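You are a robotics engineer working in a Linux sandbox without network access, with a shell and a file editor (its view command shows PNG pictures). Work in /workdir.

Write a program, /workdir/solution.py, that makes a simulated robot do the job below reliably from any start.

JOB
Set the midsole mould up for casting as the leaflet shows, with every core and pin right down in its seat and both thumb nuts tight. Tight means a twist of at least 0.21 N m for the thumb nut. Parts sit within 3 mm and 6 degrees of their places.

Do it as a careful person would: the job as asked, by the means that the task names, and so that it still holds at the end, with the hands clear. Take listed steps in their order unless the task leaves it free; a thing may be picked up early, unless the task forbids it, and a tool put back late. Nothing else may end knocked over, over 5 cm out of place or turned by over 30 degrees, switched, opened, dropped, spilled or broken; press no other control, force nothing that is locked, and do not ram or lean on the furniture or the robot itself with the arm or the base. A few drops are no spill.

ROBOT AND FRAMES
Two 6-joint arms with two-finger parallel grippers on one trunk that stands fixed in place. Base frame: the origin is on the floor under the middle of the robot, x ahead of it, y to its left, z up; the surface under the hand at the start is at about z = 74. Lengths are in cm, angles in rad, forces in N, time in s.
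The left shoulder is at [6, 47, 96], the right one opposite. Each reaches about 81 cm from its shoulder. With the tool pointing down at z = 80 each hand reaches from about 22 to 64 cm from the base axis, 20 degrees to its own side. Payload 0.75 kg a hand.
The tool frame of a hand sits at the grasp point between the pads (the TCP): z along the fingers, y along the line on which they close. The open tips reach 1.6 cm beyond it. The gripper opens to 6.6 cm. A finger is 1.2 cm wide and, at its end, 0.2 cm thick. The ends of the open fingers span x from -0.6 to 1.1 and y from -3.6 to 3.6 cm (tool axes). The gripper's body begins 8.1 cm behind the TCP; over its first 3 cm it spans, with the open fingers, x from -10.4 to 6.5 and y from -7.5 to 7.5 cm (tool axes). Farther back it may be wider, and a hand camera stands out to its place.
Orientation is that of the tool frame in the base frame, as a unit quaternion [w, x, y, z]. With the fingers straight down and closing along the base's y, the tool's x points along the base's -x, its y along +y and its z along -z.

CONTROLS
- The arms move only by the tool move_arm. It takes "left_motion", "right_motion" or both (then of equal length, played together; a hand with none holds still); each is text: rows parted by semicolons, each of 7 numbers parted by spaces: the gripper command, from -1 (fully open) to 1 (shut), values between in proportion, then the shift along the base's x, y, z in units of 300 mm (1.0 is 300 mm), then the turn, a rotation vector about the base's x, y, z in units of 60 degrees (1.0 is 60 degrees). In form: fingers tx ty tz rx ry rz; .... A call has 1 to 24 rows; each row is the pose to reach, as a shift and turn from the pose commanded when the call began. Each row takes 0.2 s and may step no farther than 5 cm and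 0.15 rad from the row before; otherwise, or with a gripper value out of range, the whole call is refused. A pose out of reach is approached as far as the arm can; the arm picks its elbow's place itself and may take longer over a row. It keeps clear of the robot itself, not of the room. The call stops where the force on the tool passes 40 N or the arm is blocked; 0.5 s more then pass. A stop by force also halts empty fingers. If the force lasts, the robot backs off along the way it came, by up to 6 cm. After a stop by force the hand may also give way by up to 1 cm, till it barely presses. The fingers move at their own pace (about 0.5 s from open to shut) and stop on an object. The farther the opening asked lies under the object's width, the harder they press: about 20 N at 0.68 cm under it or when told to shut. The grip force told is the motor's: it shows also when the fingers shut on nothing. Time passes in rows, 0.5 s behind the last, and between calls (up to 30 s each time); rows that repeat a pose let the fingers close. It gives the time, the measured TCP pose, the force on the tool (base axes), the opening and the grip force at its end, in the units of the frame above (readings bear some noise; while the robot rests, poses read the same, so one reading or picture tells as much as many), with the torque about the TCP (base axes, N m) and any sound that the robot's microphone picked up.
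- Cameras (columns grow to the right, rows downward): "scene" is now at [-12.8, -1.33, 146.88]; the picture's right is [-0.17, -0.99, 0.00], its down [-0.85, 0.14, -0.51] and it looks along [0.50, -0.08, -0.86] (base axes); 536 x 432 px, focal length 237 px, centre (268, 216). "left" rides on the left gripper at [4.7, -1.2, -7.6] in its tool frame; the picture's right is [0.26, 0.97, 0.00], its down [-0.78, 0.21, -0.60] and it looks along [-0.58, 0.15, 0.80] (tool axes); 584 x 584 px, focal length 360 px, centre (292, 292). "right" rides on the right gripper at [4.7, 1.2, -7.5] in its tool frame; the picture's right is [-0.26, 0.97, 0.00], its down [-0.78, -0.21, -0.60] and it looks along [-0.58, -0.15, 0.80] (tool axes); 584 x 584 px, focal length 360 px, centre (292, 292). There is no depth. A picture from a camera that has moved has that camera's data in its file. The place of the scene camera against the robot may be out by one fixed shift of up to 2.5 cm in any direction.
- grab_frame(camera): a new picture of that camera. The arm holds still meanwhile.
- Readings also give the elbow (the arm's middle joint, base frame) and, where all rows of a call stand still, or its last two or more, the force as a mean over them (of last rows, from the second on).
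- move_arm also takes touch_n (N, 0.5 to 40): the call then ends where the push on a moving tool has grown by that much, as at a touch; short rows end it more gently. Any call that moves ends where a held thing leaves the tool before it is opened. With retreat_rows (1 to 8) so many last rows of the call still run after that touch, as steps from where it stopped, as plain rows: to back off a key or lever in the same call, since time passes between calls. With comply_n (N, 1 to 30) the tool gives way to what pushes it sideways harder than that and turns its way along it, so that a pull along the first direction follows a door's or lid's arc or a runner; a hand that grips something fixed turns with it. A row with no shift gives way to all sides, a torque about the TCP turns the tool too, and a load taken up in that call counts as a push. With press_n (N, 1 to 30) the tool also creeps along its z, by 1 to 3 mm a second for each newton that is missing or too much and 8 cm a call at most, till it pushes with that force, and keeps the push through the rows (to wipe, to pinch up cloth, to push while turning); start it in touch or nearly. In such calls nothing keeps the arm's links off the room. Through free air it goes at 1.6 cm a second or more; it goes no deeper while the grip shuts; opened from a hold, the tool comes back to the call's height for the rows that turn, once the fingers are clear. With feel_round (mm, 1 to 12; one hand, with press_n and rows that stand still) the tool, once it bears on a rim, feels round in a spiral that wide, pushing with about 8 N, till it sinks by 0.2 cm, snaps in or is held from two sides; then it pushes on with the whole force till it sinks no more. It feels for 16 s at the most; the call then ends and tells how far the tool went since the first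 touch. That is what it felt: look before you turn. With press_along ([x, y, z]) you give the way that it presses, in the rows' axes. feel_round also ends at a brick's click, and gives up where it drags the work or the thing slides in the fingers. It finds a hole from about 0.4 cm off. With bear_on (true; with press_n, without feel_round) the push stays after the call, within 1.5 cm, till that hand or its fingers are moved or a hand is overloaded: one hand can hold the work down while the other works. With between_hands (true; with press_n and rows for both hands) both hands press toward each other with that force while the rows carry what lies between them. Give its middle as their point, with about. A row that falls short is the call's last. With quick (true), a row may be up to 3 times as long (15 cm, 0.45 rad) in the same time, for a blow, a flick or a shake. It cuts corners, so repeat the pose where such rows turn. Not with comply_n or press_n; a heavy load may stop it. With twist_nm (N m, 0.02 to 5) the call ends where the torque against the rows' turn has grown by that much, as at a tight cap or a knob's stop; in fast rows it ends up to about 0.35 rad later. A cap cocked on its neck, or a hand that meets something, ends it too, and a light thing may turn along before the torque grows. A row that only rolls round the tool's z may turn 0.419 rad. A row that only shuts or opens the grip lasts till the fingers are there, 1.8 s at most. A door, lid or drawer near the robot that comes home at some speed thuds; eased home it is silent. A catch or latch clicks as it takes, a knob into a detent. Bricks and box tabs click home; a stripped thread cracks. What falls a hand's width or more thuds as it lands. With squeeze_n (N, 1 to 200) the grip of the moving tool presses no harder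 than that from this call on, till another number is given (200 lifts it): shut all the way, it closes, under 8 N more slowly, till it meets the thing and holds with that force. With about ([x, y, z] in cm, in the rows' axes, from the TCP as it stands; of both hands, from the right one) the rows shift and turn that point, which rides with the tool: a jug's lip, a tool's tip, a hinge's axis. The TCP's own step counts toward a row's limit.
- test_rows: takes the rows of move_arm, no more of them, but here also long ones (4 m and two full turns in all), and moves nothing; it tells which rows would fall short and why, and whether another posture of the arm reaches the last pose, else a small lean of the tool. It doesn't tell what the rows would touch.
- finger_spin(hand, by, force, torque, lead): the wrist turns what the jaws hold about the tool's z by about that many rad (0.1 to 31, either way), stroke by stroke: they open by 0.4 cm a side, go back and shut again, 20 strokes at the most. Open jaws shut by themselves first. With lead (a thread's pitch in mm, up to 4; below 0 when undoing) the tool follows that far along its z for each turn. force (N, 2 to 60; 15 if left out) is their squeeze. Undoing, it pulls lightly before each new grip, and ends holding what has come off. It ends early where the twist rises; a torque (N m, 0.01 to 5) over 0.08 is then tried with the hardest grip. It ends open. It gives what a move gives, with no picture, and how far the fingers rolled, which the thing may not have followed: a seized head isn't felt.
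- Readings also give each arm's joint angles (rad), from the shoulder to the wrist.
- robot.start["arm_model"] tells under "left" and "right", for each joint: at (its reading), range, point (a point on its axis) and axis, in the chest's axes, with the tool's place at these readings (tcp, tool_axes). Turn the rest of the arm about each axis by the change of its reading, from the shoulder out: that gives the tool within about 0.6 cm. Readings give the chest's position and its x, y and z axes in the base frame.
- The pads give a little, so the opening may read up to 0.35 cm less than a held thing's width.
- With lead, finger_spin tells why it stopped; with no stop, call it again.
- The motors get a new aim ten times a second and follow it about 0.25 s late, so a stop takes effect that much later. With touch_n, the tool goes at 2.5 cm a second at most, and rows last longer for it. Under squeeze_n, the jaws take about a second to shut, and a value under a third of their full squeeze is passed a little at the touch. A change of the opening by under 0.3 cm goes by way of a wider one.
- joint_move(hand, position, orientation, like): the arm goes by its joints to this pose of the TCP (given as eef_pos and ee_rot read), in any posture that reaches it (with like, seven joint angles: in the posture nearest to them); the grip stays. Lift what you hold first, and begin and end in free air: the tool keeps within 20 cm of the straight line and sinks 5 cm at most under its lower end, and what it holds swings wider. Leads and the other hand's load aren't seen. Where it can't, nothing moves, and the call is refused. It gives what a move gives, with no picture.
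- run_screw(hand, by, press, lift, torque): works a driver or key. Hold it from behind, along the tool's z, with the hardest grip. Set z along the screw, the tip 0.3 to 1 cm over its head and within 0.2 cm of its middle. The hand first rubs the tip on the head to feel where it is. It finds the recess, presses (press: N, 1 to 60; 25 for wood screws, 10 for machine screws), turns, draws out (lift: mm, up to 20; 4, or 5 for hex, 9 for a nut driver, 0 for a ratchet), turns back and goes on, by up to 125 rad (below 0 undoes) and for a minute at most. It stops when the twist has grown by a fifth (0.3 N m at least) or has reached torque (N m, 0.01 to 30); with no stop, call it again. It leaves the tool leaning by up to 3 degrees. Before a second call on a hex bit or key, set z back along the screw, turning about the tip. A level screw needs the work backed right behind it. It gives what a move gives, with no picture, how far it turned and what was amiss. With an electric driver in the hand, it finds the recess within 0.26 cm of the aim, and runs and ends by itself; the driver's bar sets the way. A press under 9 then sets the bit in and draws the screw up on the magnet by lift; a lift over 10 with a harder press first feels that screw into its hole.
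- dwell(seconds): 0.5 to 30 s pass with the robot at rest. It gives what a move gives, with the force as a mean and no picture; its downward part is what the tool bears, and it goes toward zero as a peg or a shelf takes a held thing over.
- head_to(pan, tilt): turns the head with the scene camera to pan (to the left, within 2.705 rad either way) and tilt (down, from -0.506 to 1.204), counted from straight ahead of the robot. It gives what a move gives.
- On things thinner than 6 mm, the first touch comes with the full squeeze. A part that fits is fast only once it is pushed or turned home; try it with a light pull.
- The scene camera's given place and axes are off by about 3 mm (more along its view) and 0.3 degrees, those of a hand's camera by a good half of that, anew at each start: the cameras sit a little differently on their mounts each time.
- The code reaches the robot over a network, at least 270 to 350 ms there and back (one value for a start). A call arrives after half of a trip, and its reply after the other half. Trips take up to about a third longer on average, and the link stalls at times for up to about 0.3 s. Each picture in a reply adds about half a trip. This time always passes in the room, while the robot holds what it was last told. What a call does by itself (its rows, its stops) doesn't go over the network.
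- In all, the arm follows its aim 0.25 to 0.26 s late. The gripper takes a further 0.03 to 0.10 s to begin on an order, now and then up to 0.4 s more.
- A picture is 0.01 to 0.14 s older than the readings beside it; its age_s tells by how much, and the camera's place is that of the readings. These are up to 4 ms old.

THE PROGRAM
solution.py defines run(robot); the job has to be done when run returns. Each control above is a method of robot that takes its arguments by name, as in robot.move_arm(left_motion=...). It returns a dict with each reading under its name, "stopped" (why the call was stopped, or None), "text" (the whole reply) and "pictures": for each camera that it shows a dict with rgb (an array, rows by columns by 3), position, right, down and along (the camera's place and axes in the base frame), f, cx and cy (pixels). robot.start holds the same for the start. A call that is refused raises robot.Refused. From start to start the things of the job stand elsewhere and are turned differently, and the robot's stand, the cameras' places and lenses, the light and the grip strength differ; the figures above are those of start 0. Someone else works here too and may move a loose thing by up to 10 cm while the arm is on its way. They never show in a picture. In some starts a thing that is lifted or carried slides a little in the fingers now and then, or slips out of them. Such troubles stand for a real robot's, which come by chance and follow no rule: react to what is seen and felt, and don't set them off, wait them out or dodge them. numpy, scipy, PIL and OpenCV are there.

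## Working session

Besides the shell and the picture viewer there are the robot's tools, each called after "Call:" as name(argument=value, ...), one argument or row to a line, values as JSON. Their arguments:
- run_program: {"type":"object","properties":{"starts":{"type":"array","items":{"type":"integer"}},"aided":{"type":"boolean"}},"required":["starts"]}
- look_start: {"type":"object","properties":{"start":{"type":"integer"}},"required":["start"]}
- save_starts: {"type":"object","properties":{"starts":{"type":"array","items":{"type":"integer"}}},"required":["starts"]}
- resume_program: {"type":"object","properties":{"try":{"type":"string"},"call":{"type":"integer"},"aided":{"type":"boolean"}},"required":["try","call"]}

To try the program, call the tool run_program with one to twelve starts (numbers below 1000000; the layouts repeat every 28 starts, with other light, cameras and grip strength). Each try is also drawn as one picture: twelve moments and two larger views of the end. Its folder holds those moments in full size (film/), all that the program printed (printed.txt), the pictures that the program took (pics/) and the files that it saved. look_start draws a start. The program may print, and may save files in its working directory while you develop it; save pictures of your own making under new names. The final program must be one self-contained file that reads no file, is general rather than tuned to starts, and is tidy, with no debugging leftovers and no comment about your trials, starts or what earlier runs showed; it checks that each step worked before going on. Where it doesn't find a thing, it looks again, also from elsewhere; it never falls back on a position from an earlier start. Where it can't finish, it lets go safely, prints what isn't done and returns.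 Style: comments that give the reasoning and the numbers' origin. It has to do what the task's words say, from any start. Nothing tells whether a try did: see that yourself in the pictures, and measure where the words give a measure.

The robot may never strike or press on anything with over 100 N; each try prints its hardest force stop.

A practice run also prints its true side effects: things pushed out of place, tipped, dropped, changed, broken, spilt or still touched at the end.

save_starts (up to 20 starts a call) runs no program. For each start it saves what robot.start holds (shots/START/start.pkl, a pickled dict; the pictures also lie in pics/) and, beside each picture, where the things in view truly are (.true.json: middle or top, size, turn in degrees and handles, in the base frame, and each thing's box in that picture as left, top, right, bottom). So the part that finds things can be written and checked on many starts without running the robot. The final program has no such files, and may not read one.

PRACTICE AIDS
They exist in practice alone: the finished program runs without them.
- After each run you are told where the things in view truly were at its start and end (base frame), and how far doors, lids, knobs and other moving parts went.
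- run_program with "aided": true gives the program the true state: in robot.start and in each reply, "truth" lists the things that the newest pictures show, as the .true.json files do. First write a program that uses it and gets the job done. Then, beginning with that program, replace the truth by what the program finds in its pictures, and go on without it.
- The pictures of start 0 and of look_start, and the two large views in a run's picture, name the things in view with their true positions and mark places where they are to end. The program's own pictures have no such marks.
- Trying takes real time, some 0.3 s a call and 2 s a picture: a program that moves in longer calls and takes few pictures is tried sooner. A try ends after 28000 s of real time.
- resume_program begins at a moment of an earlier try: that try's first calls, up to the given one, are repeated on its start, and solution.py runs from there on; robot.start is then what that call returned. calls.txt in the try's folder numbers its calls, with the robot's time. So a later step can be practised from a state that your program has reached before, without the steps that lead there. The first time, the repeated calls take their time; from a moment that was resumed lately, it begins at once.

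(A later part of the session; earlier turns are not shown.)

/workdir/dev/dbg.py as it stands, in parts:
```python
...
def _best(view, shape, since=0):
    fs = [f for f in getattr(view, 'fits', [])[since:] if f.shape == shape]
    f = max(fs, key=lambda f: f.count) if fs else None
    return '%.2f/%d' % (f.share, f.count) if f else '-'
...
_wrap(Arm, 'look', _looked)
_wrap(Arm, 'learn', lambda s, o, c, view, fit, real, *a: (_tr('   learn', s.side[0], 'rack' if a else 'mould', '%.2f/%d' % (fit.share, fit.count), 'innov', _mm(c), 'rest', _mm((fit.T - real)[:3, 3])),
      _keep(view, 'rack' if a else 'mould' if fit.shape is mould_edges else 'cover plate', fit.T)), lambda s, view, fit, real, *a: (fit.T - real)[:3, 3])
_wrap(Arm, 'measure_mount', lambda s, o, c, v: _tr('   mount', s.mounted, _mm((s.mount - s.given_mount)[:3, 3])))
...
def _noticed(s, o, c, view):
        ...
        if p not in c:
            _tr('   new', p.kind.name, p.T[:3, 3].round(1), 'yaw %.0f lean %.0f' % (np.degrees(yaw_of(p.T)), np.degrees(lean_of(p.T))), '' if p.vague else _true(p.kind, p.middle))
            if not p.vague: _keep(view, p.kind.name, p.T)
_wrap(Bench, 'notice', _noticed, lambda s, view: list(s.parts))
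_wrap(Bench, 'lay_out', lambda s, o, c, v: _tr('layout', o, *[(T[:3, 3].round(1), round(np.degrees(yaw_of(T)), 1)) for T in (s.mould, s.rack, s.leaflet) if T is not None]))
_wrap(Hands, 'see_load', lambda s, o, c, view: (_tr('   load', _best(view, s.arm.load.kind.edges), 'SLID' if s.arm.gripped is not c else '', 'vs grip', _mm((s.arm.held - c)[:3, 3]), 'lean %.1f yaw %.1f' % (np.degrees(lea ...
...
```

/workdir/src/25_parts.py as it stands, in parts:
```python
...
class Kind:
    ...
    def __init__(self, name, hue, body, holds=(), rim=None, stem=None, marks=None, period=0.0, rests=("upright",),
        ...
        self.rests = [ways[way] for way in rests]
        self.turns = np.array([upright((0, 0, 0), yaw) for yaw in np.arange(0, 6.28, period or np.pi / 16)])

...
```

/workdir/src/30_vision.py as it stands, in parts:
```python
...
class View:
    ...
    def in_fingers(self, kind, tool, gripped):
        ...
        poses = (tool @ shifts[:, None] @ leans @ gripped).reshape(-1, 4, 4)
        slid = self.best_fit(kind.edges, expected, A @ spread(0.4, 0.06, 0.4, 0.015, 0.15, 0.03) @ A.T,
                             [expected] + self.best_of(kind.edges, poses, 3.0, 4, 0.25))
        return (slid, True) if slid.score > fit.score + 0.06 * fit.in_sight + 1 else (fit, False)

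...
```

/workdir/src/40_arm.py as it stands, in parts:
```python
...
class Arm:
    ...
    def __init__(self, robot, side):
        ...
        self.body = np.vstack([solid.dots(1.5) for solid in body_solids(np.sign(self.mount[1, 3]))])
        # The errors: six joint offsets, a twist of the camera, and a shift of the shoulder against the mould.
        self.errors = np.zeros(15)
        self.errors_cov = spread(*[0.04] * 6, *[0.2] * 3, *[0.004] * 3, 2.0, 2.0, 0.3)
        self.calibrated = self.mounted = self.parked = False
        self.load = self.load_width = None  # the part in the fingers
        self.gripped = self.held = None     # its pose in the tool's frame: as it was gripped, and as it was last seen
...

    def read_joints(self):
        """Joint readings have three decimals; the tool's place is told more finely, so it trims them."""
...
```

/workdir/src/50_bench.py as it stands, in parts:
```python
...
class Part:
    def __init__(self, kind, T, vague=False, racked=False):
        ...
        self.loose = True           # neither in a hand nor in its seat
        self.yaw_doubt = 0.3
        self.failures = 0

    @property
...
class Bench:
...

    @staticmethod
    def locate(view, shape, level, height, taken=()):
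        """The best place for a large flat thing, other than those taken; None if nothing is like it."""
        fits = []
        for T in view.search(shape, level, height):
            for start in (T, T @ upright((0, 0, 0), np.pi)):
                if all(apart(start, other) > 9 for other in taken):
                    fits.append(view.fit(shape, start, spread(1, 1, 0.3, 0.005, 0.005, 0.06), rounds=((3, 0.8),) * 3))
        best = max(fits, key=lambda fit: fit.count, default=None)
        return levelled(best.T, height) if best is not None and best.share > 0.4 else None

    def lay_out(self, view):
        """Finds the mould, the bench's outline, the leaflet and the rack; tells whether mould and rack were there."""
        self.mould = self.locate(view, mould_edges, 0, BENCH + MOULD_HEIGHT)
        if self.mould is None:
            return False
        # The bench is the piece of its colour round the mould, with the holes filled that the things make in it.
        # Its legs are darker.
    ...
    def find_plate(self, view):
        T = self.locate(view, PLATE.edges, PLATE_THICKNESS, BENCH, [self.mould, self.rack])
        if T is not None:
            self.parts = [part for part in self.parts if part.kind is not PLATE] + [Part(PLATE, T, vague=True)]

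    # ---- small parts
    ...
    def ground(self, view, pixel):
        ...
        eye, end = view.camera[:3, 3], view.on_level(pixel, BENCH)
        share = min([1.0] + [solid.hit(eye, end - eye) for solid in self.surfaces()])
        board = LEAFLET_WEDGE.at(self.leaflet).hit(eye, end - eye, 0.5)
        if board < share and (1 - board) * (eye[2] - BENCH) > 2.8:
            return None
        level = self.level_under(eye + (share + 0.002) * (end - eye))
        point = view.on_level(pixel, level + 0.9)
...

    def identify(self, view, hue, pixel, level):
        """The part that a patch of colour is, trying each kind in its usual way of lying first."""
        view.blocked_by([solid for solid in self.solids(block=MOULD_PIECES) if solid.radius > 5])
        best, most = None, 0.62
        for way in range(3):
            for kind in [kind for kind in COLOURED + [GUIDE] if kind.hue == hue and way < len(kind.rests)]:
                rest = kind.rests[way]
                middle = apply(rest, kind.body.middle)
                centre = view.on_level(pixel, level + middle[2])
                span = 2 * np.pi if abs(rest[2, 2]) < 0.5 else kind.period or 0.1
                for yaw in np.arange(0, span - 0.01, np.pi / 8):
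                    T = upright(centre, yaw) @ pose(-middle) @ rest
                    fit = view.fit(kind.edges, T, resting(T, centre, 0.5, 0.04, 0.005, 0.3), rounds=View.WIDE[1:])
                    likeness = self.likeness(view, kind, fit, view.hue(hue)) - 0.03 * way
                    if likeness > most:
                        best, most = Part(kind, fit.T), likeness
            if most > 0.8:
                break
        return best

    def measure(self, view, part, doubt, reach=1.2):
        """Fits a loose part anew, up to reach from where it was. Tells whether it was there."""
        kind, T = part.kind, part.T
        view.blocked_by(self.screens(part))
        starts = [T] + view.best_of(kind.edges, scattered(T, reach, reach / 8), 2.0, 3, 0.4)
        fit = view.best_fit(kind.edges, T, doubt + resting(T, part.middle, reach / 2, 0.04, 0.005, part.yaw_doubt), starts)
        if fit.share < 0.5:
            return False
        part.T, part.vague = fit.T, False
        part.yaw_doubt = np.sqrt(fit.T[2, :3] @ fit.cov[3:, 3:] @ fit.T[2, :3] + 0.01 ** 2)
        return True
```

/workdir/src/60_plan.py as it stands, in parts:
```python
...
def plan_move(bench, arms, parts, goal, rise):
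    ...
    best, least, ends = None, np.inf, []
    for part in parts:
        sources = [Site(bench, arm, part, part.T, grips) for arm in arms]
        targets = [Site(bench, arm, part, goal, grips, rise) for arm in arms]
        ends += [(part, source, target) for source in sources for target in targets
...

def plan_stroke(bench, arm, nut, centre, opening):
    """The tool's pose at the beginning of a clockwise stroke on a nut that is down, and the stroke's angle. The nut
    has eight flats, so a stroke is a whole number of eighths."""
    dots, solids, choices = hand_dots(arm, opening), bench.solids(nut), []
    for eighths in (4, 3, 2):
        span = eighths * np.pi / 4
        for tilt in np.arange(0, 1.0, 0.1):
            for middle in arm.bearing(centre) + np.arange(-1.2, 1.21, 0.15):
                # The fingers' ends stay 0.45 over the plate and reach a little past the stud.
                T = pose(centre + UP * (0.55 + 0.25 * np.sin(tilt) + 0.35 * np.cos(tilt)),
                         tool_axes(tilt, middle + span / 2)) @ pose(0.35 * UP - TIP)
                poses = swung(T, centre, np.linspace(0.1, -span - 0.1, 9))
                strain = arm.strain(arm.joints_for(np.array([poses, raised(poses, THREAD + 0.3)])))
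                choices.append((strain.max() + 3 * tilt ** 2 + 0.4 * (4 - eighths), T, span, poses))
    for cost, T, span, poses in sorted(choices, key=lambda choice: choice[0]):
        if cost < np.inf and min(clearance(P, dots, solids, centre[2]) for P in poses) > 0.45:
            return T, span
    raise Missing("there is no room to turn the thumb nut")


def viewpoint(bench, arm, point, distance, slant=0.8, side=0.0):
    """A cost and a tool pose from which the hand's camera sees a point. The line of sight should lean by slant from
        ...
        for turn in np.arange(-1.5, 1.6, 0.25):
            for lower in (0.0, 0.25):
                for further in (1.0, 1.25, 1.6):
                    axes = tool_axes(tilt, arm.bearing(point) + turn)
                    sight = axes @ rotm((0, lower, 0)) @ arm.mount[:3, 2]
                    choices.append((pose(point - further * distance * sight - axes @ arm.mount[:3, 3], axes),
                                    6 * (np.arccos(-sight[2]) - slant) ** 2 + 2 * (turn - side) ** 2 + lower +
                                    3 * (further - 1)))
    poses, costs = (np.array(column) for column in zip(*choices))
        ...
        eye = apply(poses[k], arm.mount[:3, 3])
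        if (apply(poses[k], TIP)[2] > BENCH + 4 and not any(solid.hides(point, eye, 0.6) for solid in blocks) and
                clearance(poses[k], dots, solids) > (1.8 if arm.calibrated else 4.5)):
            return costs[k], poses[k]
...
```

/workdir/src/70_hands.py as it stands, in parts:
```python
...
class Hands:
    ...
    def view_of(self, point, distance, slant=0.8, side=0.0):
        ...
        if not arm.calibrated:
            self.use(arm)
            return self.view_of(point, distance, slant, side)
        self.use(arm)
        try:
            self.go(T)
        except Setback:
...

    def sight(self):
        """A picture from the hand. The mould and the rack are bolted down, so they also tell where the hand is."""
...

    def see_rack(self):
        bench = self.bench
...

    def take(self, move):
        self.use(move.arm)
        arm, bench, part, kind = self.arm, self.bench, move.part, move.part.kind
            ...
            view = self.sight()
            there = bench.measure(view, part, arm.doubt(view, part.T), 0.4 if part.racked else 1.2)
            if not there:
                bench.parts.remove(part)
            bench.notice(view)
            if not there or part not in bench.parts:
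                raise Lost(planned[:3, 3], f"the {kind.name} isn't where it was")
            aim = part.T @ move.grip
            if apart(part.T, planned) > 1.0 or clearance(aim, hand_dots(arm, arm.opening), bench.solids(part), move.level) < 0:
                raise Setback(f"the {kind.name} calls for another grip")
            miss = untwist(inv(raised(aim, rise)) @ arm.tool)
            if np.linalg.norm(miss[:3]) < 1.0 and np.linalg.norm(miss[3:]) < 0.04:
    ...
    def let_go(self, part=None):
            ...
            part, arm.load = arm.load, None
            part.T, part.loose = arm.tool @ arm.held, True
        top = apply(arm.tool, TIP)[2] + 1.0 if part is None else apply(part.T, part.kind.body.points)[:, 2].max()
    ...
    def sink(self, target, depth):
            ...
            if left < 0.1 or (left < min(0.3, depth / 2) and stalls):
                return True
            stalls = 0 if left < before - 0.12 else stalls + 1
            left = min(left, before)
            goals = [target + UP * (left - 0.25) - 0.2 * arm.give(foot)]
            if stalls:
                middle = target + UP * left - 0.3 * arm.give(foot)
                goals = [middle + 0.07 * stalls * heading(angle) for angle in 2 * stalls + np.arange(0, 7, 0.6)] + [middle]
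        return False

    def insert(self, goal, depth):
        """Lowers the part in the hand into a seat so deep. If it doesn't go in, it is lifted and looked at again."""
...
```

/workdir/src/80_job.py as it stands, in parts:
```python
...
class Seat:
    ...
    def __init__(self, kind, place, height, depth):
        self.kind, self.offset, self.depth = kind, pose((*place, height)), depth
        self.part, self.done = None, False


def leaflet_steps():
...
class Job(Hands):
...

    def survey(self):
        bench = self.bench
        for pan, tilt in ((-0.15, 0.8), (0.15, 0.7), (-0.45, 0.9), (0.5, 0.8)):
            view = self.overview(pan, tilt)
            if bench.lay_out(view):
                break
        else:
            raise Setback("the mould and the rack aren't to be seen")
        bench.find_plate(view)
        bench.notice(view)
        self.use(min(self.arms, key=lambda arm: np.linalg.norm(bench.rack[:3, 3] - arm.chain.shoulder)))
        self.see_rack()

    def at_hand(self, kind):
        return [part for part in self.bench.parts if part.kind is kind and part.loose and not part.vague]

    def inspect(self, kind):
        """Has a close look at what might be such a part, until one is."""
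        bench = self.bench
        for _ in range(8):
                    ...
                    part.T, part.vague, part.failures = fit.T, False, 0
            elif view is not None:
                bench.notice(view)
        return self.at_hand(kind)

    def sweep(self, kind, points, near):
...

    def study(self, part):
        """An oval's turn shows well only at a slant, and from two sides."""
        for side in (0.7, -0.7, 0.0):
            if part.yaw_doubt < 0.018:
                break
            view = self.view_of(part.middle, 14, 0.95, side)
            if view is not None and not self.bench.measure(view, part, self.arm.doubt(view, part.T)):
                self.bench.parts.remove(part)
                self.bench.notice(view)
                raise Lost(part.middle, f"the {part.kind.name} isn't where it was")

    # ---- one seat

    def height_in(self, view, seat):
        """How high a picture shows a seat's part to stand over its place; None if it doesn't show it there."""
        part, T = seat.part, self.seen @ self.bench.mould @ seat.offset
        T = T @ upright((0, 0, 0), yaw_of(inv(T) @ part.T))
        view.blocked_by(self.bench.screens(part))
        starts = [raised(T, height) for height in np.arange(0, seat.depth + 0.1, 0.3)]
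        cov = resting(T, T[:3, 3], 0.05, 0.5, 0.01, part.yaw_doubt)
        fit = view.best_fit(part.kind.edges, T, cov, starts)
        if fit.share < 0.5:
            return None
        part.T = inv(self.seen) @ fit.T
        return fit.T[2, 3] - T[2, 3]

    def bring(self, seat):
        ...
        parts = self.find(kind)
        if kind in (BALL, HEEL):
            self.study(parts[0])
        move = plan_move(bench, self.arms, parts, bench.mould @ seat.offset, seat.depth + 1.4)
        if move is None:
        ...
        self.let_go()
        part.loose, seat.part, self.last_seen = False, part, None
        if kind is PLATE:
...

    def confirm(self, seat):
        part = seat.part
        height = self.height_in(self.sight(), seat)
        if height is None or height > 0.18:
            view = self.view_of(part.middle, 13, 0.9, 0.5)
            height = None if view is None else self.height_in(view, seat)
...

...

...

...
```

```bash
cd /workdir; cat > /tmp/e2.py <<'E'
exec(open('/workdir/dev/ed.py').read())
sub('30','''[expected] + self.best_of(kind.edges, poses, 3.0, 4, 0.25))''','''[expected] + self.best_of(kind.edges, poses, 1.0, 8, 0.15), self.WIDE[2 * (kind is not PLATE):])''')
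sub('30','''        slid = self.best_fit(kind.edges, expected, A @ spread(0.4, 0.06, 0.4, 0.015, 0.15, 0.03) @ A.T,
                             [expected] + self.best_of(kind.edges, poses, 1.0, 8, 0.15), self.WIDE[2 * (kind is not PLATE):])
''','''        blur, rounds = (3.0, self.WIDE) if kind is PLATE else (1.0, self.WIDE[2:])
        slid = self.best_fit(kind.edges, expected, A @ spread(0.4, 0.06, 0.4, 0.015, 0.15, 0.03) @ A.T,
                             [expected] + self.best_of(kind.edges, poses, blur, 8, 0.15), rounds)
''')

# ---- bench
sub('50','''        self.yaw_doubt = 0.3
''','''        self.yaw_doubt = 0.3
        self.askew = None           # the covariance of its pose, while its lean and height are unsure
''')
block('50','    @staticmethod\n    def locate(','    def lay_out(','''    @staticmethod
    def locate(view, shape, level, height, taken):
        """The places where a large flat thing seems to lie, other than those taken; the likeliest first."""
        fits = []
        for T in view.search(shape, level, height):
            for start in (T, T @ upright((0, 0, 0), np.pi)):
                if all(apart(start, other) > 9 for other in taken):
                    fits.append(view.fit(shape, start, spread(1, 1, 0.3, 0.005, 0.005, 0.06), rounds=((3, 0.8),) * 3))
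        return sorted((fit for fit in fits if fit.share > 0.35), key=lambda fit: -fit.score)

''')
sub('50','''    def lay_out(self, view):
        """Finds the mould, the bench's outline, the leaflet and the rack; tells whether mould and rack were there."""
        self.mould = self.locate(view, mould_edges, 0, BENCH + MOULD_HEIGHT)
        if self.mould is None:
            return False
''','''    def lay_out(self, view, wrong):
        """Finds the mould, the bench's outline, the leaflet and the rack; tells whether mould and rack were there.
        The mould isn't looked for at the places known to be wrong."""
        moulds = self.locate(view, mould_edges, 0, BENCH + MOULD_HEIGHT, wrong)
        plates = self.locate(view, PLATE.edges, PLATE_THICKNESS, BENCH, [])
        if not moulds:
            return False

        def with_plate(mould):
            """Mould and plate look alike from afar, so they are given out together."""
            return mould.score + max([0] + [plate.score for plate in plates if apart(plate.T, mould.T) > 9])

        self.mould = levelled(max(moulds, key=with_plate).T, BENCH + MOULD_HEIGHT)
''')
sub('50','''        T = self.locate(view, PLATE.edges, PLATE_THICKNESS, BENCH, [self.mould, self.rack])
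        if T is not None:
            self.parts = [part for part in self.parts if part.kind is not PLATE] + [Part(PLATE, T, vague=True)]
''','''        for fit in self.locate(view, PLATE.edges, PLATE_THICKNESS, BENCH, [self.mould, self.rack])[:1]:
            self.parts = [part for part in self.parts if part.kind is not PLATE]
            self.parts.append(Part(PLATE, levelled(fit.T, BENCH), vague=True))
''')
sub('50','''        share = min([1.0] + [solid.hit(eye, end - eye) for solid in self.surfaces()])
''','''        share = min([1.0] + [solid.hit(eye, end - eye, 0.3) for solid in self.surfaces()])
''')
sub('50','level = self.level_under(eye + (share + 0.002) * (end - eye))','level = self.level_under(eye + share * (end - eye))')
block('50','    def identify(self','    def measure(self','''    def identify(self, view, hue, pixel, level):
        """The part that a patch of colour is. Each kind is tried in the ways in which it rests on a level surface,
        and then at any lean, on that surface or on the bench beside it."""
        view.blocked_by([solid for solid in self.solids(block=MOULD_PIECES) if solid.radius > 5])
        kinds = [kind for kind in COLOURED + [GUIDE] if kind.hue == hue]
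        best, most = None, 0.62
        for askew in (False, True):
            for kind in kinds:
                for turn in kind.leanings if askew else kind.restings:
                    middle = turn @ kind.body.middle
                    height = middle[2] - min((solid.points @ turn[2]).min() for solid in kind.solids)
                    for under in {level, BENCH} if askew else {level}:
                        centre = view.on_level(pixel, under + height)
                        T = pose(centre - middle, turn)
                        cov = resting(T, centre, 0.5, *((0.4, 0.25) if askew else (0.04, 0.005)), 0.3)
                        fit = view.fit(kind.edges, T, cov, rounds=View.WIDE[1:])
                        likeness = self.likeness(view, kind, fit, view.hue(hue)) - 0.03 * (askew + (turn[2, 2] < 0.9))
                        if likeness > most:
                            best, most = Part(kind, fit.T), likeness
                            # Only a part that stands on the open bench is sure to be level.
                            if askew or level > BENCH or turn[2, 2] < 0.9:
                                best.askew = resting(fit.T, centre, 0.3, 0.3, 0.1, 0.1)
            if most > 0.75:
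                break
        return best

''')
sub('50','''        part.yaw_doubt = np.sqrt(fit.T[2, :3] @ fit.cov[3:, 3:] @ fit.T[2, :3] + 0.01 ** 2)
        return True
''','''        return True

    def triangulate(self, view, part, doubt):
        """Narrows down the pose of a part that may lie askew with one more picture. Tells whether it was there."""
        view.blocked_by(self.screens(part))
        fit = view.find(part.kind.edges, part.T, part.askew + doubt, 0.045)
        if fit.share > 0.5:
            part.T, part.askew = fit.T, fit.cov + doubt
        return fit.share > 0.5
''')
sub('25','''        self.turns = np.array(''','''        # The turns that it is tried in when it is first seen: at rest, and leaning in steps of 30 degrees.
        self.restings = [rotm(UP * yaw) @ rest[:3, :3] for rest in self.rests
                         for yaw in np.arange(0, 6.28 if abs(rest[2, 2]) < 0.5 else period or 0.1, np.pi / 8)]
        self.leanings = [rotm(UP * yaw) @ rotm((lean, 0, 0)) @ rotm(UP * spin) for lean in np.arange(7) * np.pi / 6
                         for yaw in np.linspace(0, 2 * np.pi, int(1 + 10 * np.sin(lean)), endpoint=False)
                         for spin in np.arange(0, period or 0.1, np.pi / 3)]
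        self.turns = np.array(''')

# ---- plan
block('60','def plan_stroke(','def viewpoint(','''def plan_stroke(bench, arm, nut, centre, opening):
    """A cost, the tool's pose at the beginning of a clockwise stroke on a nut that is down, and the stroke's angle.
    The nut has eight flats, so a stroke is a whole number of eighths."""
    dots, solids, choices = hand_dots(arm, opening), bench.solids(nut), []
    for eighths in (4, 3, 2, 1):
        span = eighths * np.pi / 4
        for tilt in np.arange(0, 1.0, 0.05):
            for middle in arm.bearing(centre) + np.arange(-1.2, 1.21, 0.1):
                # The fingers' ends stay 0.45 over the plate and reach a little past the stud.
                T = pose(centre + UP * (0.55 + 0.25 * np.sin(tilt) + 0.35 * np.cos(tilt)),
                         tool_axes(tilt, middle + span / 2)) @ pose(0.35 * UP - TIP)
                poses = swung(T, centre, np.linspace(0.1, -span - 0.25, 9))
                strain = arm.strain(arm.joints_for(np.array([poses, raised(poses, THREAD + 0.3)])))
                choices.append((strain.max() + 3 * tilt ** 2 + 4 / eighths, T, span, poses))
    for cost, T, span, poses in sorted(choices, key=lambda choice: choice[0]):
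        if cost < np.inf and all(clearance(P, dots, solids, centre[2]) > 0.45 for P in poses):
            return cost, T, span
    return np.inf, None, None


''')
sub('60','''            for lower in (0.0, 0.25):
                for further in (1.0, 1.25, 1.6):
                    axes = tool_axes(tilt, arm.bearing(point) + turn)
                    sight = axes @ rotm((0, lower, 0)) @ arm.mount[:3, 2]
''','''            axes = tool_axes(tilt, arm.bearing(point) + turn)
            for lower in (0.0, 0.25, 0.45):
                sight = axes @ rotm((0, lower, 0)) @ arm.mount[:3, 2]
                for further in (1.0, 1.12, 1.3, 1.6):
''')
sub('60','''6 * (np.arccos(-sight[2]) - slant) ** 2 + 2 * (turn - side) ** 2 + lower +
                                    3 * (further - 1)))''','''12 * (np.arccos(-sight[2]) - slant) ** 2 + 3 * (turn - side) ** 2 + lower +
                                    4 * (further - 1)))''')
sub('60','apply(poses[k], TIP)[2] > BENCH + 4 and','apply(poses[k], dots[0])[:, 2].min() > BENCH + 3 and')
sub('60','(1.8 if arm.calibrated else 4.5)','(1.5 if arm.calibrated else 4.5)')

# ---- hands
sub('70','''        self.use(arm)
        try:
            self.go(T)
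''','''        self.use(arm)
        arm.opening = arm.FULL_WIDTH
        try:
            self.go(T)
''')
block('70','    def sight(self):','    def see_rack(','''    def anchor(self, view, shape, T, loose=np.zeros((6, 6))):
        """Finds a thing that is bolted down in a picture, and learns from it where the hand is."""
        cov = self.arm.doubt(view, T) + loose
        fit = view.fit(shape, T, cov)
        if fit.in_sight > 45 and fit.share < 0.7:
            fit = view.find(shape, T, 4 * cov, 0.06)
        if fit.share < 0.55 or fit.count < 25:
            return None
        self.arm.learn(view, fit, T, loose)
        return fit.T

    def sight(self):
        """A picture from the hand, with its pose trued by the mould or the rack, and the part in the fingers found."""
        arm, bench = self.arm, self.bench
        view = arm.look()
        if arm.load is not None:
            arm.load.T = arm.tool @ arm.held
        view.blocked_by(self.clutter())
        T = self.anchor(view, self.landmark, bench.mould)
        self.seen = np.eye(4) if T is None else T @ inv(bench.mould)
        if T is None and apart(view.camera, bench.rack) < 35 and bench.rack_known:
            T = self.anchor(view, rack_edges, bench.rack, spread(0.15, 0.15, 0.03, 0.001, 0.001, 0.003))
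            if T is not None:
                bench.move_rack(levelled(T, bench.rack[2, 3]))
        if arm.load is not None:
            self.see_load(view)
        return view

''')
sub('70','''            there = bench.measure(view, part, arm.doubt(view, part.T), 0.4 if part.racked else 1.2)
            if not there:
                bench.parts.remove(part)
            bench.notice(view)
            if not there or part not in bench.parts:
                raise Lost(planned[:3, 3], f"the {kind.name} isn't where it was")
            aim = part.T @ move.grip
            if apart(part.T, planned) > 1.0 or clearance(aim, hand_dots(arm, arm.opening), bench.solids(part), move.level) < 0:
                raise Setback(f"the {kind.name} calls for another grip")
''','''            self.make_sure(view, part, bench.measure(view, part, arm.doubt(view, part.T), 0.8 if part.racked else 1.2))
            aim = part.T @ move.grip
            if apart(part.T, planned) > 1.0 or clearance(aim, hand_dots(arm, arm.opening), bench.solids(part), move.level) < 0:
                part.yaw_doubt = 0.3
                raise Setback(f"the {kind.name} calls for another grip")
''')
sub('70','''    def take(self, move):
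''','''    def make_sure(self, view, part, fitted):
        """Goes on only if a loose part has been fitted where it was, and its colour shows there too. Bare steel is
        easily overlooked, so such a part is kept in mind for another look."""
        if not fitted and part.kind is GUIDE:
            part.vague = True
        elif not fitted:
            self.bench.parts.remove(part)
        self.bench.notice(view)
        if not fitted or part not in self.bench.parts:
            raise Lost(part.middle, f"the {part.kind.name} isn't where it was")

    def take(self, move):
''')
sub('70','part.T, part.loose = arm.tool @ arm.held, True','part.T, part.loose, part.yaw_doubt = arm.tool @ arm.held, True, 0.1')

# ---- job
sub('80','''        self.part, self.done = None, False
''','''        self.part, self.done = None, False
        self.thread = THREAD        # how far a nut has yet to go down
''')
block('80','    def survey(self):','    def at_hand(','''    def survey(self):
        bench, wrong = self.bench, []
        for pan, tilt in ((-0.15, 0.8), (0.15, 0.7), (-0.45, 0.9), (0.5, 0.8), (0.0, 0.95)):
            view = self.overview(pan, tilt)
            if bench.lay_out(view, wrong):
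                bench.find_plate(view)
                bench.notice(view)
                try:
                    self.use(min(self.arms, key=lambda arm: apart(bench.rack, pose(arm.chain.shoulder))))
                    return self.see_rack()
                except Setback as setback:
                    print(setback)
                    wrong = [] if self.arm.calibrated or wrong else [bench.mould]
                    for arm in self.arms:
                        self.park(arm)
                        arm.forget()
        raise Missing("the mould and the rack can't be made out")

''')
sub('40','''        # The errors: six joint offsets, a twist of the camera, and a shift of the shoulder against the mould.
        self.errors = np.zeros(15)
        self.errors_cov = spread(*[0.04] * 6, *[0.2] * 3, *[0.004] * 3, 2.0, 2.0, 0.3)
        self.calibrated = self.mounted = self.parked = False
''','''        self.errors = self.errors_cov = self.calibrated = None
        self.forget()
        self.mounted = self.parked = False
''')
sub('40','''    def read_joints(self):''','''    def forget(self):
        """The errors are six joint offsets, a twist of the camera, and a shift of the shoulder against the mould."""
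        self.errors, self.calibrated = np.zeros(15), False
        self.errors_cov = spread(*[0.04] * 6, *[0.2] * 3, *[0.004] * 3, 2.0, 2.0, 0.3)

    def read_joints(self):''')
sub('80','''            elif view is not None:
                bench.notice(view)
        return self.at_hand(kind)
''','''            elif view is not None and part.kind is GUIDE:
                bench.measure(view, part, self.arm.doubt(view, part.T))
            elif view is not None:
                bench.notice(view)
        return self.at_hand(kind)
''')
block('80','    def study(self, part):','    # ---- one seat','''    def study(self, part):
        """Looks from several sides at a part that may lie askew, and at an oval core, whose turn one picture tells
        only to about 2 degrees."""
        bench, kind = self.bench, part.kind
        if part.askew is not None:
            views = (self.view_of(part.middle, 14, slant, side) for slant, side in ((0.7, -0.9), (0.3, 0.0), (0.7, 0.9)))
            fitted = [bench.triangulate(view, part, self.arm.doubt(view, part.T)) for view in views if view is not None]
            if fitted and not any(fitted):
                bench.parts.remove(part)
                raise Lost(part.middle, f"the {kind.name} isn't where it was")
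            bench.set_down(part)
        if kind in (BALL, HEEL) and part.yaw_doubt > 0.005 and lean_of(part.T) < 0.1:
            yaw, turns = yaw_of(part.T), []
            for side in (-1.2, -0.4, 0.4, 1.2):
                view = self.view_of(apply(part.T, UP * kind.height), 10.5, 0.8, side)
                if view is not None and bench.shows_part(view, part):
                    fitted = bench.measure(view, part, self.arm.doubt(view, part.T))
                    seen = view.oval_yaw(kind, part.T) if fitted else None
                    if seen is not None:
                        turns.append(wrap(seen - yaw, np.pi))
                    if part.loose:
                        self.make_sure(view, part, fitted)
            if turns:
                part.T, part.yaw_doubt = upright(part.T[:3, 3], yaw + np.median(turns)), 0.002

''')
sub('50','''    def triangulate(self''','''    def set_down(self, part):
        """Takes a part's pose as settled. Where it nearly touches what lies under it, it is taken to touch."""
        points = np.vstack([apply(part.T, solid.points) for solid in part.kind.solids])
        lowest = points[points[:, 2].argmin()]
        gap = lowest[2] - self.level_under(lowest, part)
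        part.T, part.askew, part.yaw_doubt = raised(part.T, -gap * (abs(gap) < 0.3)), None, 0.05

    def triangulate(self''')
sub('80','''        if kind in (BALL, HEEL):
            self.study(parts[0])
''','''        for part in parts:
            self.study(part)
''')
sub('80','part.loose, seat.part, self.last_seen = False, part, None','part.loose, seat.part, seat.thread, self.last_seen = False, part, THREAD, None')
block('80','    def confirm(self, seat):','    # ---- the thumb nuts','''    def confirm(self, seat):
        """A picture tells a part's height to about 1.5 mm; a turn of 6 degrees is allowed."""
        part, kind = seat.part, seat.kind
        limit = 0.3 if kind is NUT else 0.18
        height = self.height_in(self.sight(), seat)
        for side in (0.5, -0.5):
            if height is None or height > limit:
                view = self.view_of(part.middle, 13, 0.9, side)
                height = None if view is None else self.height_in(view, seat)
        down = height is not None and height <= limit
        if down:
            self.study(part)
        turned = kind in (BALL, HEEL) and abs(wrap(yaw_of(inv(self.bench.mould) @ part.T), np.pi)) > 0.06
        if turned or not down:
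            if kind is not NUT:
                part.loose, seat.part = True, None
            raise Setback(f"the {kind.name} isn't right in its seat")

''')
block('80','    def tighten(self, seat):','    def recover(self):','''    def tighten(self, seat):
        """Runs the nut down stroke by stroke, and then turns it on until it withstands the grip."""
        nut, centre = seat.part, apply(self.bench.mould, seat.offset[:3, 3])
        # The hand strays by up to 0.6 on its way back round the nut.
        opening = NUT.width + 1.7
        _, first, span, arm = min(((*plan_stroke(self.bench, arm, nut, centre, opening), arm) for arm in self.arms),
                                  key=lambda choice: choice[0])
        if first is None:
            raise Missing("there is no room to turn the thumb nut")
        self.use(arm)
        arm.opening, pad = opening, TIP - 0.35 * UP
        self.go(raised(first, THREAD + 2.0))
        # Seven steps make an eighth of a turn; two more are kept in reserve.
        step, last = np.pi / 28, round(span * 28 / np.pi)
        turned, look_at, begin = 0.0, 0.0, 0
        while turned < 3 * 2 * np.pi * THREAD / PITCH:
            if turned >= look_at:
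                seen = self.height_in(self.sight(), seat)
                if seen is None:
                    nut.loose, seat.part = True, None
                    raise Setback("the thumb nut has come off its stud")
                # Once the thread has taken, counting the turns tells the height better than a picture does.
                seat.thread = np.clip(np.clip(seat.thread, seen - 0.2, seen + 0.2), 0, THREAD)
                poses, look_at = self.seen @ swung(first, centre, -step * np.arange(last + 3)), turned + 2 * np.pi
            arm.settle(pad, apply(raised(poses[begin], seat.thread), pad), 0.12, 3, 0.2)
            arm.grip(0)
            if not -0.45 < arm.width - NUT.width < 0.2:
                raise Setback("the fingers didn't close on the thumb nut")
            stroke = raised(poses, seat.thread - 0.25 * (seat.thread > THREAD - 0.2))
            if seat.thread > 0.15:
                arm.follow(arm.joints_for(stroke[begin:last + 1]), bear=True, twist_nm=0.25)
                look_at = 0.0 if arm.reading["stopped"] else look_at
            elif self.wrench(stroke[begin + 1:], pad):
                return self.let_go(nut)
            end = np.argmin([np.linalg.norm(rotv(T[:3, :3].T @ arm.tool[:3, :3])) for T in stroke])
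            turned += max(step * (end - begin), 0.5)
            seat.thread = max(0, seat.thread - step * (end - begin) * PITCH / (2 * np.pi))
            # A stroke that broke off near the end probably began on the corners, so the next begins elsewhere.
            begin = (begin + 2) % 6 if seat.thread < 0.15 and end < last - 1 else 0
            arm.grip(opening)
            arm.follow(arm.joints_for(raised(poses[max(end, begin)::-1][:max(end - begin, 0) + 1], seat.thread + 0.1)))
        raise Missing("the thumb nut doesn't come tight")

    def wrench(self, stroke, pad):
        """Turns by a few degrees at a time, and tells whether the nut has prised the fingers open. Its flats rise
        by 1.1 cm a rad, so the least grip of 20 N takes 0.22 N m for that, and about 0.1 N m more for friction.
        Turning on from there would only work the fingers off the nut."""
        arm, path = self.arm, self.arm.joints_for(stroke)
        least, done, middle = arm.width, 0, apply(stroke[0], pad)
        while done < len(path) and arm.width > NUT.width - 0.37:
            resisted = arm.width > least + 0.03
            steps = path[done:done + 1] if resisted else path[:-2][done:done + 3]
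            if not len(steps) or np.linalg.norm((apply(arm.tool, pad) - middle)[:2]) > 0.55:
                break
            arm.follow(steps, 2, bear=True)
            if arm.width > least + 0.125:
                return True
            least, done = min(least, arm.width), done + len(steps)
        return False

''')
E
python3 /tmp/e2.py; python3 dev/build.py dbg
cat > dev/p4.py <<'E'
exec(open('/workdir/dev/p1.py').read().split("if __name__")[0])
for n in map(int,sys.argv[1:]):
    job=mock(n); B=job.bench; B.parts=[p for p in B.parts if p.kind is PIN]+[Part(s.kind,B.mould@s.offset) for ss in job.steps[:6] for s in ss]
    for seat in job.steps[5]:
        c=apply(B.mould,seat.offset[:3,3]); nut=[p for p in B.parts if p.kind is NUT and apart(p.T,pose(c))<1][0]
        for arm in job.arms:
            t=time.time(); cost,T,span=plan_stroke(B,arm,nut,c,NUT.width+1.7)
            print(n,c,arm.side,'%.1f'%cost,'' if T is None else desc(arm,T)+' span %.2f'%span,'%.1fs'%(time.time()-t))
E
python3 dev/p4.py 0 5 11 12 20 26
```

```text
2391 lines
0 [48.5  4.6 78.6] right 5.5 tilt 0.60 az 1.37 st 0.2 span 0.79 0.6s
0 [48.5  4.6 78.6] left 2.6 tilt 0.30 az 0.10 st 0.2 span 1.57 0.7s
0 [ 48.5 -18.6  78.6] right 1.2 tilt-0.00 az 2.26 st 0.2 span 3.14 0.7s
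0 [ 48.5 -18.6  78.6] left inf  0.7s
5 [53.5  4.6 78.6] right inf  0.7s
5 [53.5  4.6 78.6] left 3.8 tilt 0.60 az 0.16 st 0.4 span 1.57 0.7s
5 [ 53.5 -18.6  78.6] right 1.2 tilt-0.00 az 2.21 st 0.2 span 3.14 0.9s
5 [ 53.5 -18.6  78.6] left inf  0.9s
11 [58.5  4.6 78.6] right inf  0.9s
11 [58.5  4.6 78.6] left 5.7 tilt 0.65 az-0.19 st 0.2 span 0.79 0.9s
11 [ 58.5 -18.6  78.6] right 2.5 tilt 0.30 az 1.38 st 0.1 span 1.57 0.9s
11 [ 58.5 -18.6  78.6] left inf  0.9s
12 [48.5 -0.4 78.6] right 3.6 tilt 0.55 az 1.72 st 0.3 span 1.57 0.9s
12 [48.5 -0.4 78.6] left 3.8 tilt 0.60 az 0.05 st 0.4 span 1.57 0.9s
12 [ 48.5 -23.6  78.6] right 1.2 tilt-0.00 az 2.17 st 0.2 span 3.14 0.9s
12 [ 48.5 -23.6  78.6] left inf  0.9s
20 [43.5  4.6 78.6] right 3.9 tilt 0.60 az 1.83 st 0.4 span 1.57 0.9s
20 [43.5  4.6 78.6] left 1.3 tilt-0.00 az 0.82 st 0.3 span 3.14 0.9s
20 [ 43.5 -18.6  78.6] right 1.2 tilt-0.00 az 2.32 st 0.2 span 3.14 0.9s
20 [ 43.5 -18.6  78.6] left inf  0.9s
26 [53.5 -0.4 78.6] right 5.4 tilt 0.60 az 1.27 st 0.2 span 0.79 0.9s
26 [53.5 -0.4 78.6] left 5.6 tilt 0.65 az-0.29 st 0.2 span 0.79 0.9s
26 [ 53.5 -23.6  78.6] right 1.2 tilt-0.00 az 2.13 st 0.2 span 3.14 0.9s
26 [ 53.5 -23.6  78.6] left inf  0.9s
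```

```bash
cd /workdir; cat > dev/s2.py <<'E'
exec(open('/workdir/dev/lib.py').read())
import time,os
if not os.path.exists('/tmp/scenes.pkl'):
    S=[]
    for f in sorted(glob.glob('/workdir/runs/02[3-9]_*')):
        L=pickle.load(open(f+'/log.pkl','rb')); e=[e for e in L[1:] if 'scene' in e['jpg']][0]
        T=e['out'].get('truth'); S.append((f.split('/')[-1],dict(e['out']['pictures']['scene'],rgb=cv2.imdecode(e['jpg']['scene'],1)),T['things'] if isinstance(T,dict) else T))
    for n in range(28):
        st=pickle.load(open(f'/workdir/shots/{n}/start.pkl','rb')); S.append(('shot%d'%n,st['pictures']['scene'],json.load(open(glob.glob(f'/workdir/shots/{n}/pics/*scene*.true.json')[0]))['things']))
    pickle.dump(S,open('/tmp/scenes.pkl','wb'))
for name,p,th in pickle.load(open('/tmp/scenes.pkl','rb')):
    v=View(p); B=Bench(); ok=B.lay_out(v,[]); s=''
    if ok:
        B.find_plate(v); P=[q for q in B.parts if q.kind is PLATE]; tp=[t for t in th or [] if t['name']=='cover plate']
        s='rack-mould %s plate err %s'%((inv(B.mould)@B.rack)[:2,3].round(1),(P[0].T[:2,3]-tp[0]['centre'][:2]).round(1) if P and tp else (len(P),len(tp)))
        m=B.locate(v,mould_edges,0,77.8,[]); s+=' scores '+' '.join('%.0f/%.2f'%(f.score,f.share) for f in m[:3])
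    print(name,ok,None if B.mould is None else B.mould[:2,3].round(1),s)
E
python3 dev/s2.py
```

```text
Traceback (most recent call last):
  File "/workdir/dev/s2.py", line 6, in <module>
    L=pickle.load(open(f+'/log.pkl','rb')); e=[e for e in L[1:] if 'scene' in e['jpg']][0]
                                              ~~~~~~~~~~~~~~~~~~~~~~~~~~~~~~~~~~~~~~~~~^^^
IndexError: list index out of range
```

```bash
cd /workdir; sed -i "s/02\[3-9\]_/02[4-9]_/" dev/s2.py; python3 dev/s2.py
```

```text
Traceback (most recent call last):
  File "/workdir/dev/s2.py", line 6, in <module>
    L=pickle.load(open(f+'/log.pkl','rb')); e=[e for e in L[1:] if 'scene' in e['jpg']][0]
                                              ~~~~~~~~~~~~~~~~~~~~~~~~~~~~~~~~~~~~~~~~~^^^
IndexError: list index out of range
```

```bash
cd /workdir; sed -i "s/02\[4-9\]_/02[5-9]_/" dev/s2.py; python3 dev/s2.py
```

```text
025_start0 True [48.3 -6. ] rack-mould [29.7  0.6] plate err [-0.5  0.9] scores 140/0.80 91/0.59 90/0.60
025_start1 True [48.1 -7.7] rack-mould [29.7  0.6] plate err [-0.7 -0.6] scores 117/0.76 83/0.60 80/0.61
025_start11 True [58.9 -6. ] rack-mould [29.5  0.7] plate err [0.3 1. ] scores 128/0.82 101/0.69 81/0.59
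025_start2 True [50.5 -6.6] rack-mould [29.5  0.7] plate err [1.7 0.5] scores 128/0.77 87/0.61 83/0.59
025_start3 True [47.6 -6.9] rack-mould [29.5  0.7] plate err [-1.1  0.2] scores 115/0.75 113/0.70 85/0.63
025_start5 True [56.6 -8. ] rack-mould [30.5  0.8] plate err [ 2.5 -1.1] scores 167/0.86 112/0.72 101/0.65
026_start1 True [48.2 -7.6] rack-mould [29.8  0.5] plate err [-0.7 -0.6] scores 114/0.76 88/0.63 79/0.62
026_start10 True [47.6 -7.3] rack-mould [29.5  0.7] plate err [-1.1 -0.3] scores 136/0.79 113/0.68 94/0.60
026_start13 True [48.7 -5.9] rack-mould [29.7  0.6] plate err [-0.2  1.1] scores 136/0.79 90/0.59 88/0.62
026_start14 True [53.7 -5.4] rack-mould [29.8  0.7] plate err [-0.3  1.5] scores 119/0.77 85/0.62 79/0.58
026_start15 True [49.  -6.1] rack-mould [29.5  0.6] plate err [0.3 0.8] scores 135/0.77 98/0.63 92/0.60
026_start19 True [59.2 -5.1] rack-mould [29.9  0.9] plate err [0.3 1.8] scores 111/0.73 86/0.65 78/0.61
026_start2 True [50.5 -6.6] rack-mould [29.6  0.7] plate err [1.7 0.5] scores 128/0.77 92/0.63 79/0.58
026_start25 True [43.4 -6.4] rack-mould [30.   0.7] plate err [-0.4  0.7] scores 126/0.76 97/0.61 88/0.59
026_start4 True [48.5 -6.2] rack-mould [29.6  0.6] plate err [-0.3  1. ] scores 129/0.78 109/0.70 92/0.63
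026_start6 True [50.4 -7.4] rack-mould [29.5  0.9] plate err [ 1.7 -0.4] scores 107/0.73 70/0.54 70/0.59
026_start7 True [48.6 -8.3] rack-mould [29.7  0.6] plate err [-0.3 -1.3] scores 151/0.83 111/0.67 94/0.58
026_start9 True [49.3 -5.8] rack-mould [29.4  0.9] plate err [0.7 1.1] scores 142/0.82 111/0.67 79/0.56
shot0 True [48.4 -6.4] rack-mould [29.3  0.5] plate err [-0.4  1. ] scores 89/0.57 76/0.55 74/0.54
shot1 True [48.3 -7.6] rack-mould [29.7  0.5] plate err [-0.6 -0.5] scores 119/0.71 90/0.63 71/0.55
shot2 True [50.5 -6.7] rack-mould [29.6  0.8] plate err [1.7 0.4] scores 130/0.80 97/0.66 81/0.56
shot3 True [47.7 -6.8] rack-mould [29.5  0.7] plate err [-1.   0.2] scores 112/0.72 99/0.65 79/0.61
shot4 True [48.6 -6.4] rack-mould [29.6  0.8] plate err [-0.2  1. ] scores 132/0.80 113/0.71 96/0.64
shot5 True [56.4 -8.1] rack-mould [30.3  0.8] plate err [ 2.3 -1.1] scores 167/0.85 115/0.70 103/0.63
shot6 True [50.3 -7.4] rack-mould [29.4  1. ] plate err [ 1.6 -0.4] scores 110/0.74 75/0.56 59/0.53
shot7 True [48.8 -8.1] rack-mould [29.7  0.5] plate err [-0.  -1.2] scores 117/0.67 111/0.65 93/0.57
shot8 True [58.6 -7.3] rack-mould [29.6  0.4] plate err [-0.1 -0.4] scores 102/0.68 91/0.62 83/0.60
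shot9 True [49.3 -5.9] rack-mould [29.4  0.9] plate err [0.7 1.1] scores 136/0.79 108/0.66 76/0.55
shot10 True [47.7 -7.2] rack-mould [29.6  0.6] plate err [-1.  -0.2] scores 139/0.80 115/0.70 87/0.59
shot11 True [59.  -6.3] rack-mould [-29.2  -0.3] plate err [0.3 0.9] scores 68/0.54 65/0.50 62/0.50
shot12 True [ 51. -13.] rack-mould [29.4  0.4] plate err [ 2.  -0.7] scores 126/0.72 108/0.67 98/0.63
shot13 True [47.6 -5.6] rack-mould [30.  -1.9] plate err [-0.1  1.1] scores 95/0.61 65/0.50 58/0.48
shot14 True [53.7 -5.4] rack-mould [29.8  0.4] plate err [-0.2  1.5] scores 97/0.68 80/0.58 51/0.51
shot15 True [46.8 -6.3] rack-mould [29.2  2.9] plate err [0.2 0.9] scores 98/0.60 86/0.57 85/0.55
shot16 True [50.2 -7.5] rack-mould [29.7  0.6] plate err [ 1.3 -0.4] scores 98/0.61 74/0.55 57/0.51
shot17 True [50.5 -7.7] rack-mould [29.4  0.8] plate err [ 1.7 -0.3] scores 93/0.61 82/0.59 67/0.50
shot18 True [50.4 -7.4] rack-mould [29.8  0.6] plate err [ 1.6 -0.3] scores 111/0.69 84/0.59 66/0.52
shot19 True [59.6 -5.5] rack-mould [29.6  0.9] plate err [0.6 2. ] scores 118/0.75 83/0.63 73/0.61
shot20 True [44.3 -5.1] rack-mould [29.6  0.6] plate err [0.6 1.9] scores 127/0.72 101/0.63 99/0.62
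shot21 True [48.6 -5.9] rack-mould [29.4  0.8] plate err [-0.1  1.1] scores 123/0.74 105/0.66 78/0.55
shot22 True [47.  -8.4] rack-mould [-29.9  -2.7] plate err [ 0.2 -1.5] scores 82/0.58 63/0.51 60/0.49
shot23 True [48.4 -1.9] rack-mould [33.3  3. ] plate err [1.7 1.8] scores 108/0.66 63/0.50 52/0.46
shot24 True [42.7 -8. ] rack-mould [29.8  0.6] plate err [-1.1 -1. ] scores 109/0.69 86/0.60 84/0.59
shot25 True [43.5 -6.4] rack-mould [29.9  0.6] plate err [-0.3  0.7] scores 116/0.71 101/0.62 90/0.60
shot26 True [ 54.6 -12.7] rack-mould [29.6  0.9] plate err [ 0.8 -0.6] scores 119/0.71 85/0.59 84/0.59
shot27 True [48.2 -7.9] rack-mould [29.7  0.6] plate err [-0.5 -0.8] scores 145/0.81 100/0.62 96/0.60
```

```bash
cd /workdir; python3 - <<'E'
import re
s=open('dev/dbg.py').read()
s=s.replace("lambda s, o, c, v: _tr('layout'","lambda s, o, c, v, w: _tr('layout'")
s=s.replace("_tr('   learn', s.side[0], 'rack' if a else 'mould',","_tr('   learn', s.side[0], 'rack' if fit.shape is rack_edges else 'mould',").replace("_keep(view, 'rack' if a else","_keep(view, 'rack' if fit.shape is rack_edges else")
s=s.replace("key=lambda f: f.count) if fs","key=lambda f: f.score) if fs")
s=s.replace("'' if p.vague else _true(p.kind, p.middle))","'ASKEW' if p.askew is not None else '', '' if p.vague else _true(p.kind, p.middle))")
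s+='''
_wrap(View, 'oval_yaw', lambda s, o, c, kind, T: _tr('   oval', None if o is None else round(np.degrees(o), 1), 'dist %.1f slant %.2f az %.0f' % (np.linalg.norm(c), np.arccos(-unit(c)[2]), np.degrees(np.arctan2(c[1], c[0]))), _true(kind, T[:3, 3])), lambda s, kind, T: T[:3, 3] + 2.2 * UP - s.camera[:3, 3])
_wrap(Bench, 'triangulate', lambda s, o, c, view, part, d: (_tr('   triang', part.kind.name, o, _best(view, part.kind.edges), 'moved', _mm((part.T - c)[:3, 3]), 'at', part.middle.round(1), 'lean %.0f' % np.degrees(lean_of(part.T)), _true(part.kind, part.middle)), _keep(view, part.kind.name, part.T)), lambda s, view, part, d: part.T)
'''
open('dev/dbg.py','w').write(s)
E
python3 dev/build.py dbg; python3 -m pyflakes solution.py 2>&1 | head; cat > dev/rp.py <<'E'
"""rp.py RUN [N]: offline replay"""
import sys,os; os.chdir('/tmp'); exec(compile(open('/workdir/solution.py').read(),'/workdir/solution.py','exec'))
_S['echo']=len(sys.argv)>3
try: _job(Spy(None,(sys.argv[1],int(sys.argv[2]) if sys.argv[2:] else None)))
except EndOfLog: print('end of log')
except AssertionError as e: print('diverged',e)
E
python3 dev/rp.py 025_start0 200 e | cut -c1-170 | head -60
```

```text
2394 lines
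python3.13: No module named pyflakes
   0     0  survey
   0     0  overview
   4     0 layout True (array([48.3, -6. , 77.8]), np.float64(-89.8)) (array([ 49. , -35.7,  76.4]), np.float64(-90.2)) (array([63.1, -9.6, 74. ]), np.float64(-83.9))
   4     0    new something brass [42.1 21.8 74. ] yaw 0 lean 0  
   4     0    new something brass [54.4 18.3 74. ] yaw 0 lean 0  
   4     0    new something brass [ 32.8 -33.5  74. ] yaw 0 lean 0  
   4     0    new something brass [ 40.8 -30.6  74. ] yaw 0 lean 0  
   4     0    new something blue [ 32.2 -16.6  74. ] yaw 0 lean 0  
   4     0    new something green [ 29.6 -25.3  74. ] yaw 0 lean 0  
   4     0  calibrate
   6     0    mount True [ 0.   2.  -0.2]
   6     0    learn r mould 0.99/364 innov [ 8.4 -6.8  4.4] rest [ 0. -0. -0.]
   8     0    learn r mould 1.00/296 innov [0.9 1.9 0.5] rest [0.2 0.2 0.1]
  10     0    learn r mould 0.98/276 innov [-1.7 -0.4 -0.6] rest [-0.  -0.3 -0.3]
  10     0  view of [ 49.  -35.7  76.4] (22, 0.8, 0.0)
  12     0    learn r rack 0.97/118 innov [1.9 6.7 1.2] rest [1.9 6.5 0.7]
  12     0    gone something brass [ 32.8 -33.5  74. ]
  12     0    gone something brass [ 40.8 -30.6  74. ]
  12     0    new sprue bush [ 40.5 -29.7  74. ] yaw 1 lean 0  TRUE [40.3, -30.7, 75.1] y-110 t0
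  12     0    new something brass [ 34.2 -33.2  74. ] yaw 0 lean 0  
  12     0  view of [ 34.2 -33.2  75. ] (17, 0.8, 0.0)
  13    43  view of [ 34.2 -33.2  75. ] (17, 0.4, 0.5)
calls 14 cpu 10 setbacks 0
diverged (14, 'grab_frame', 'move_arm')
```

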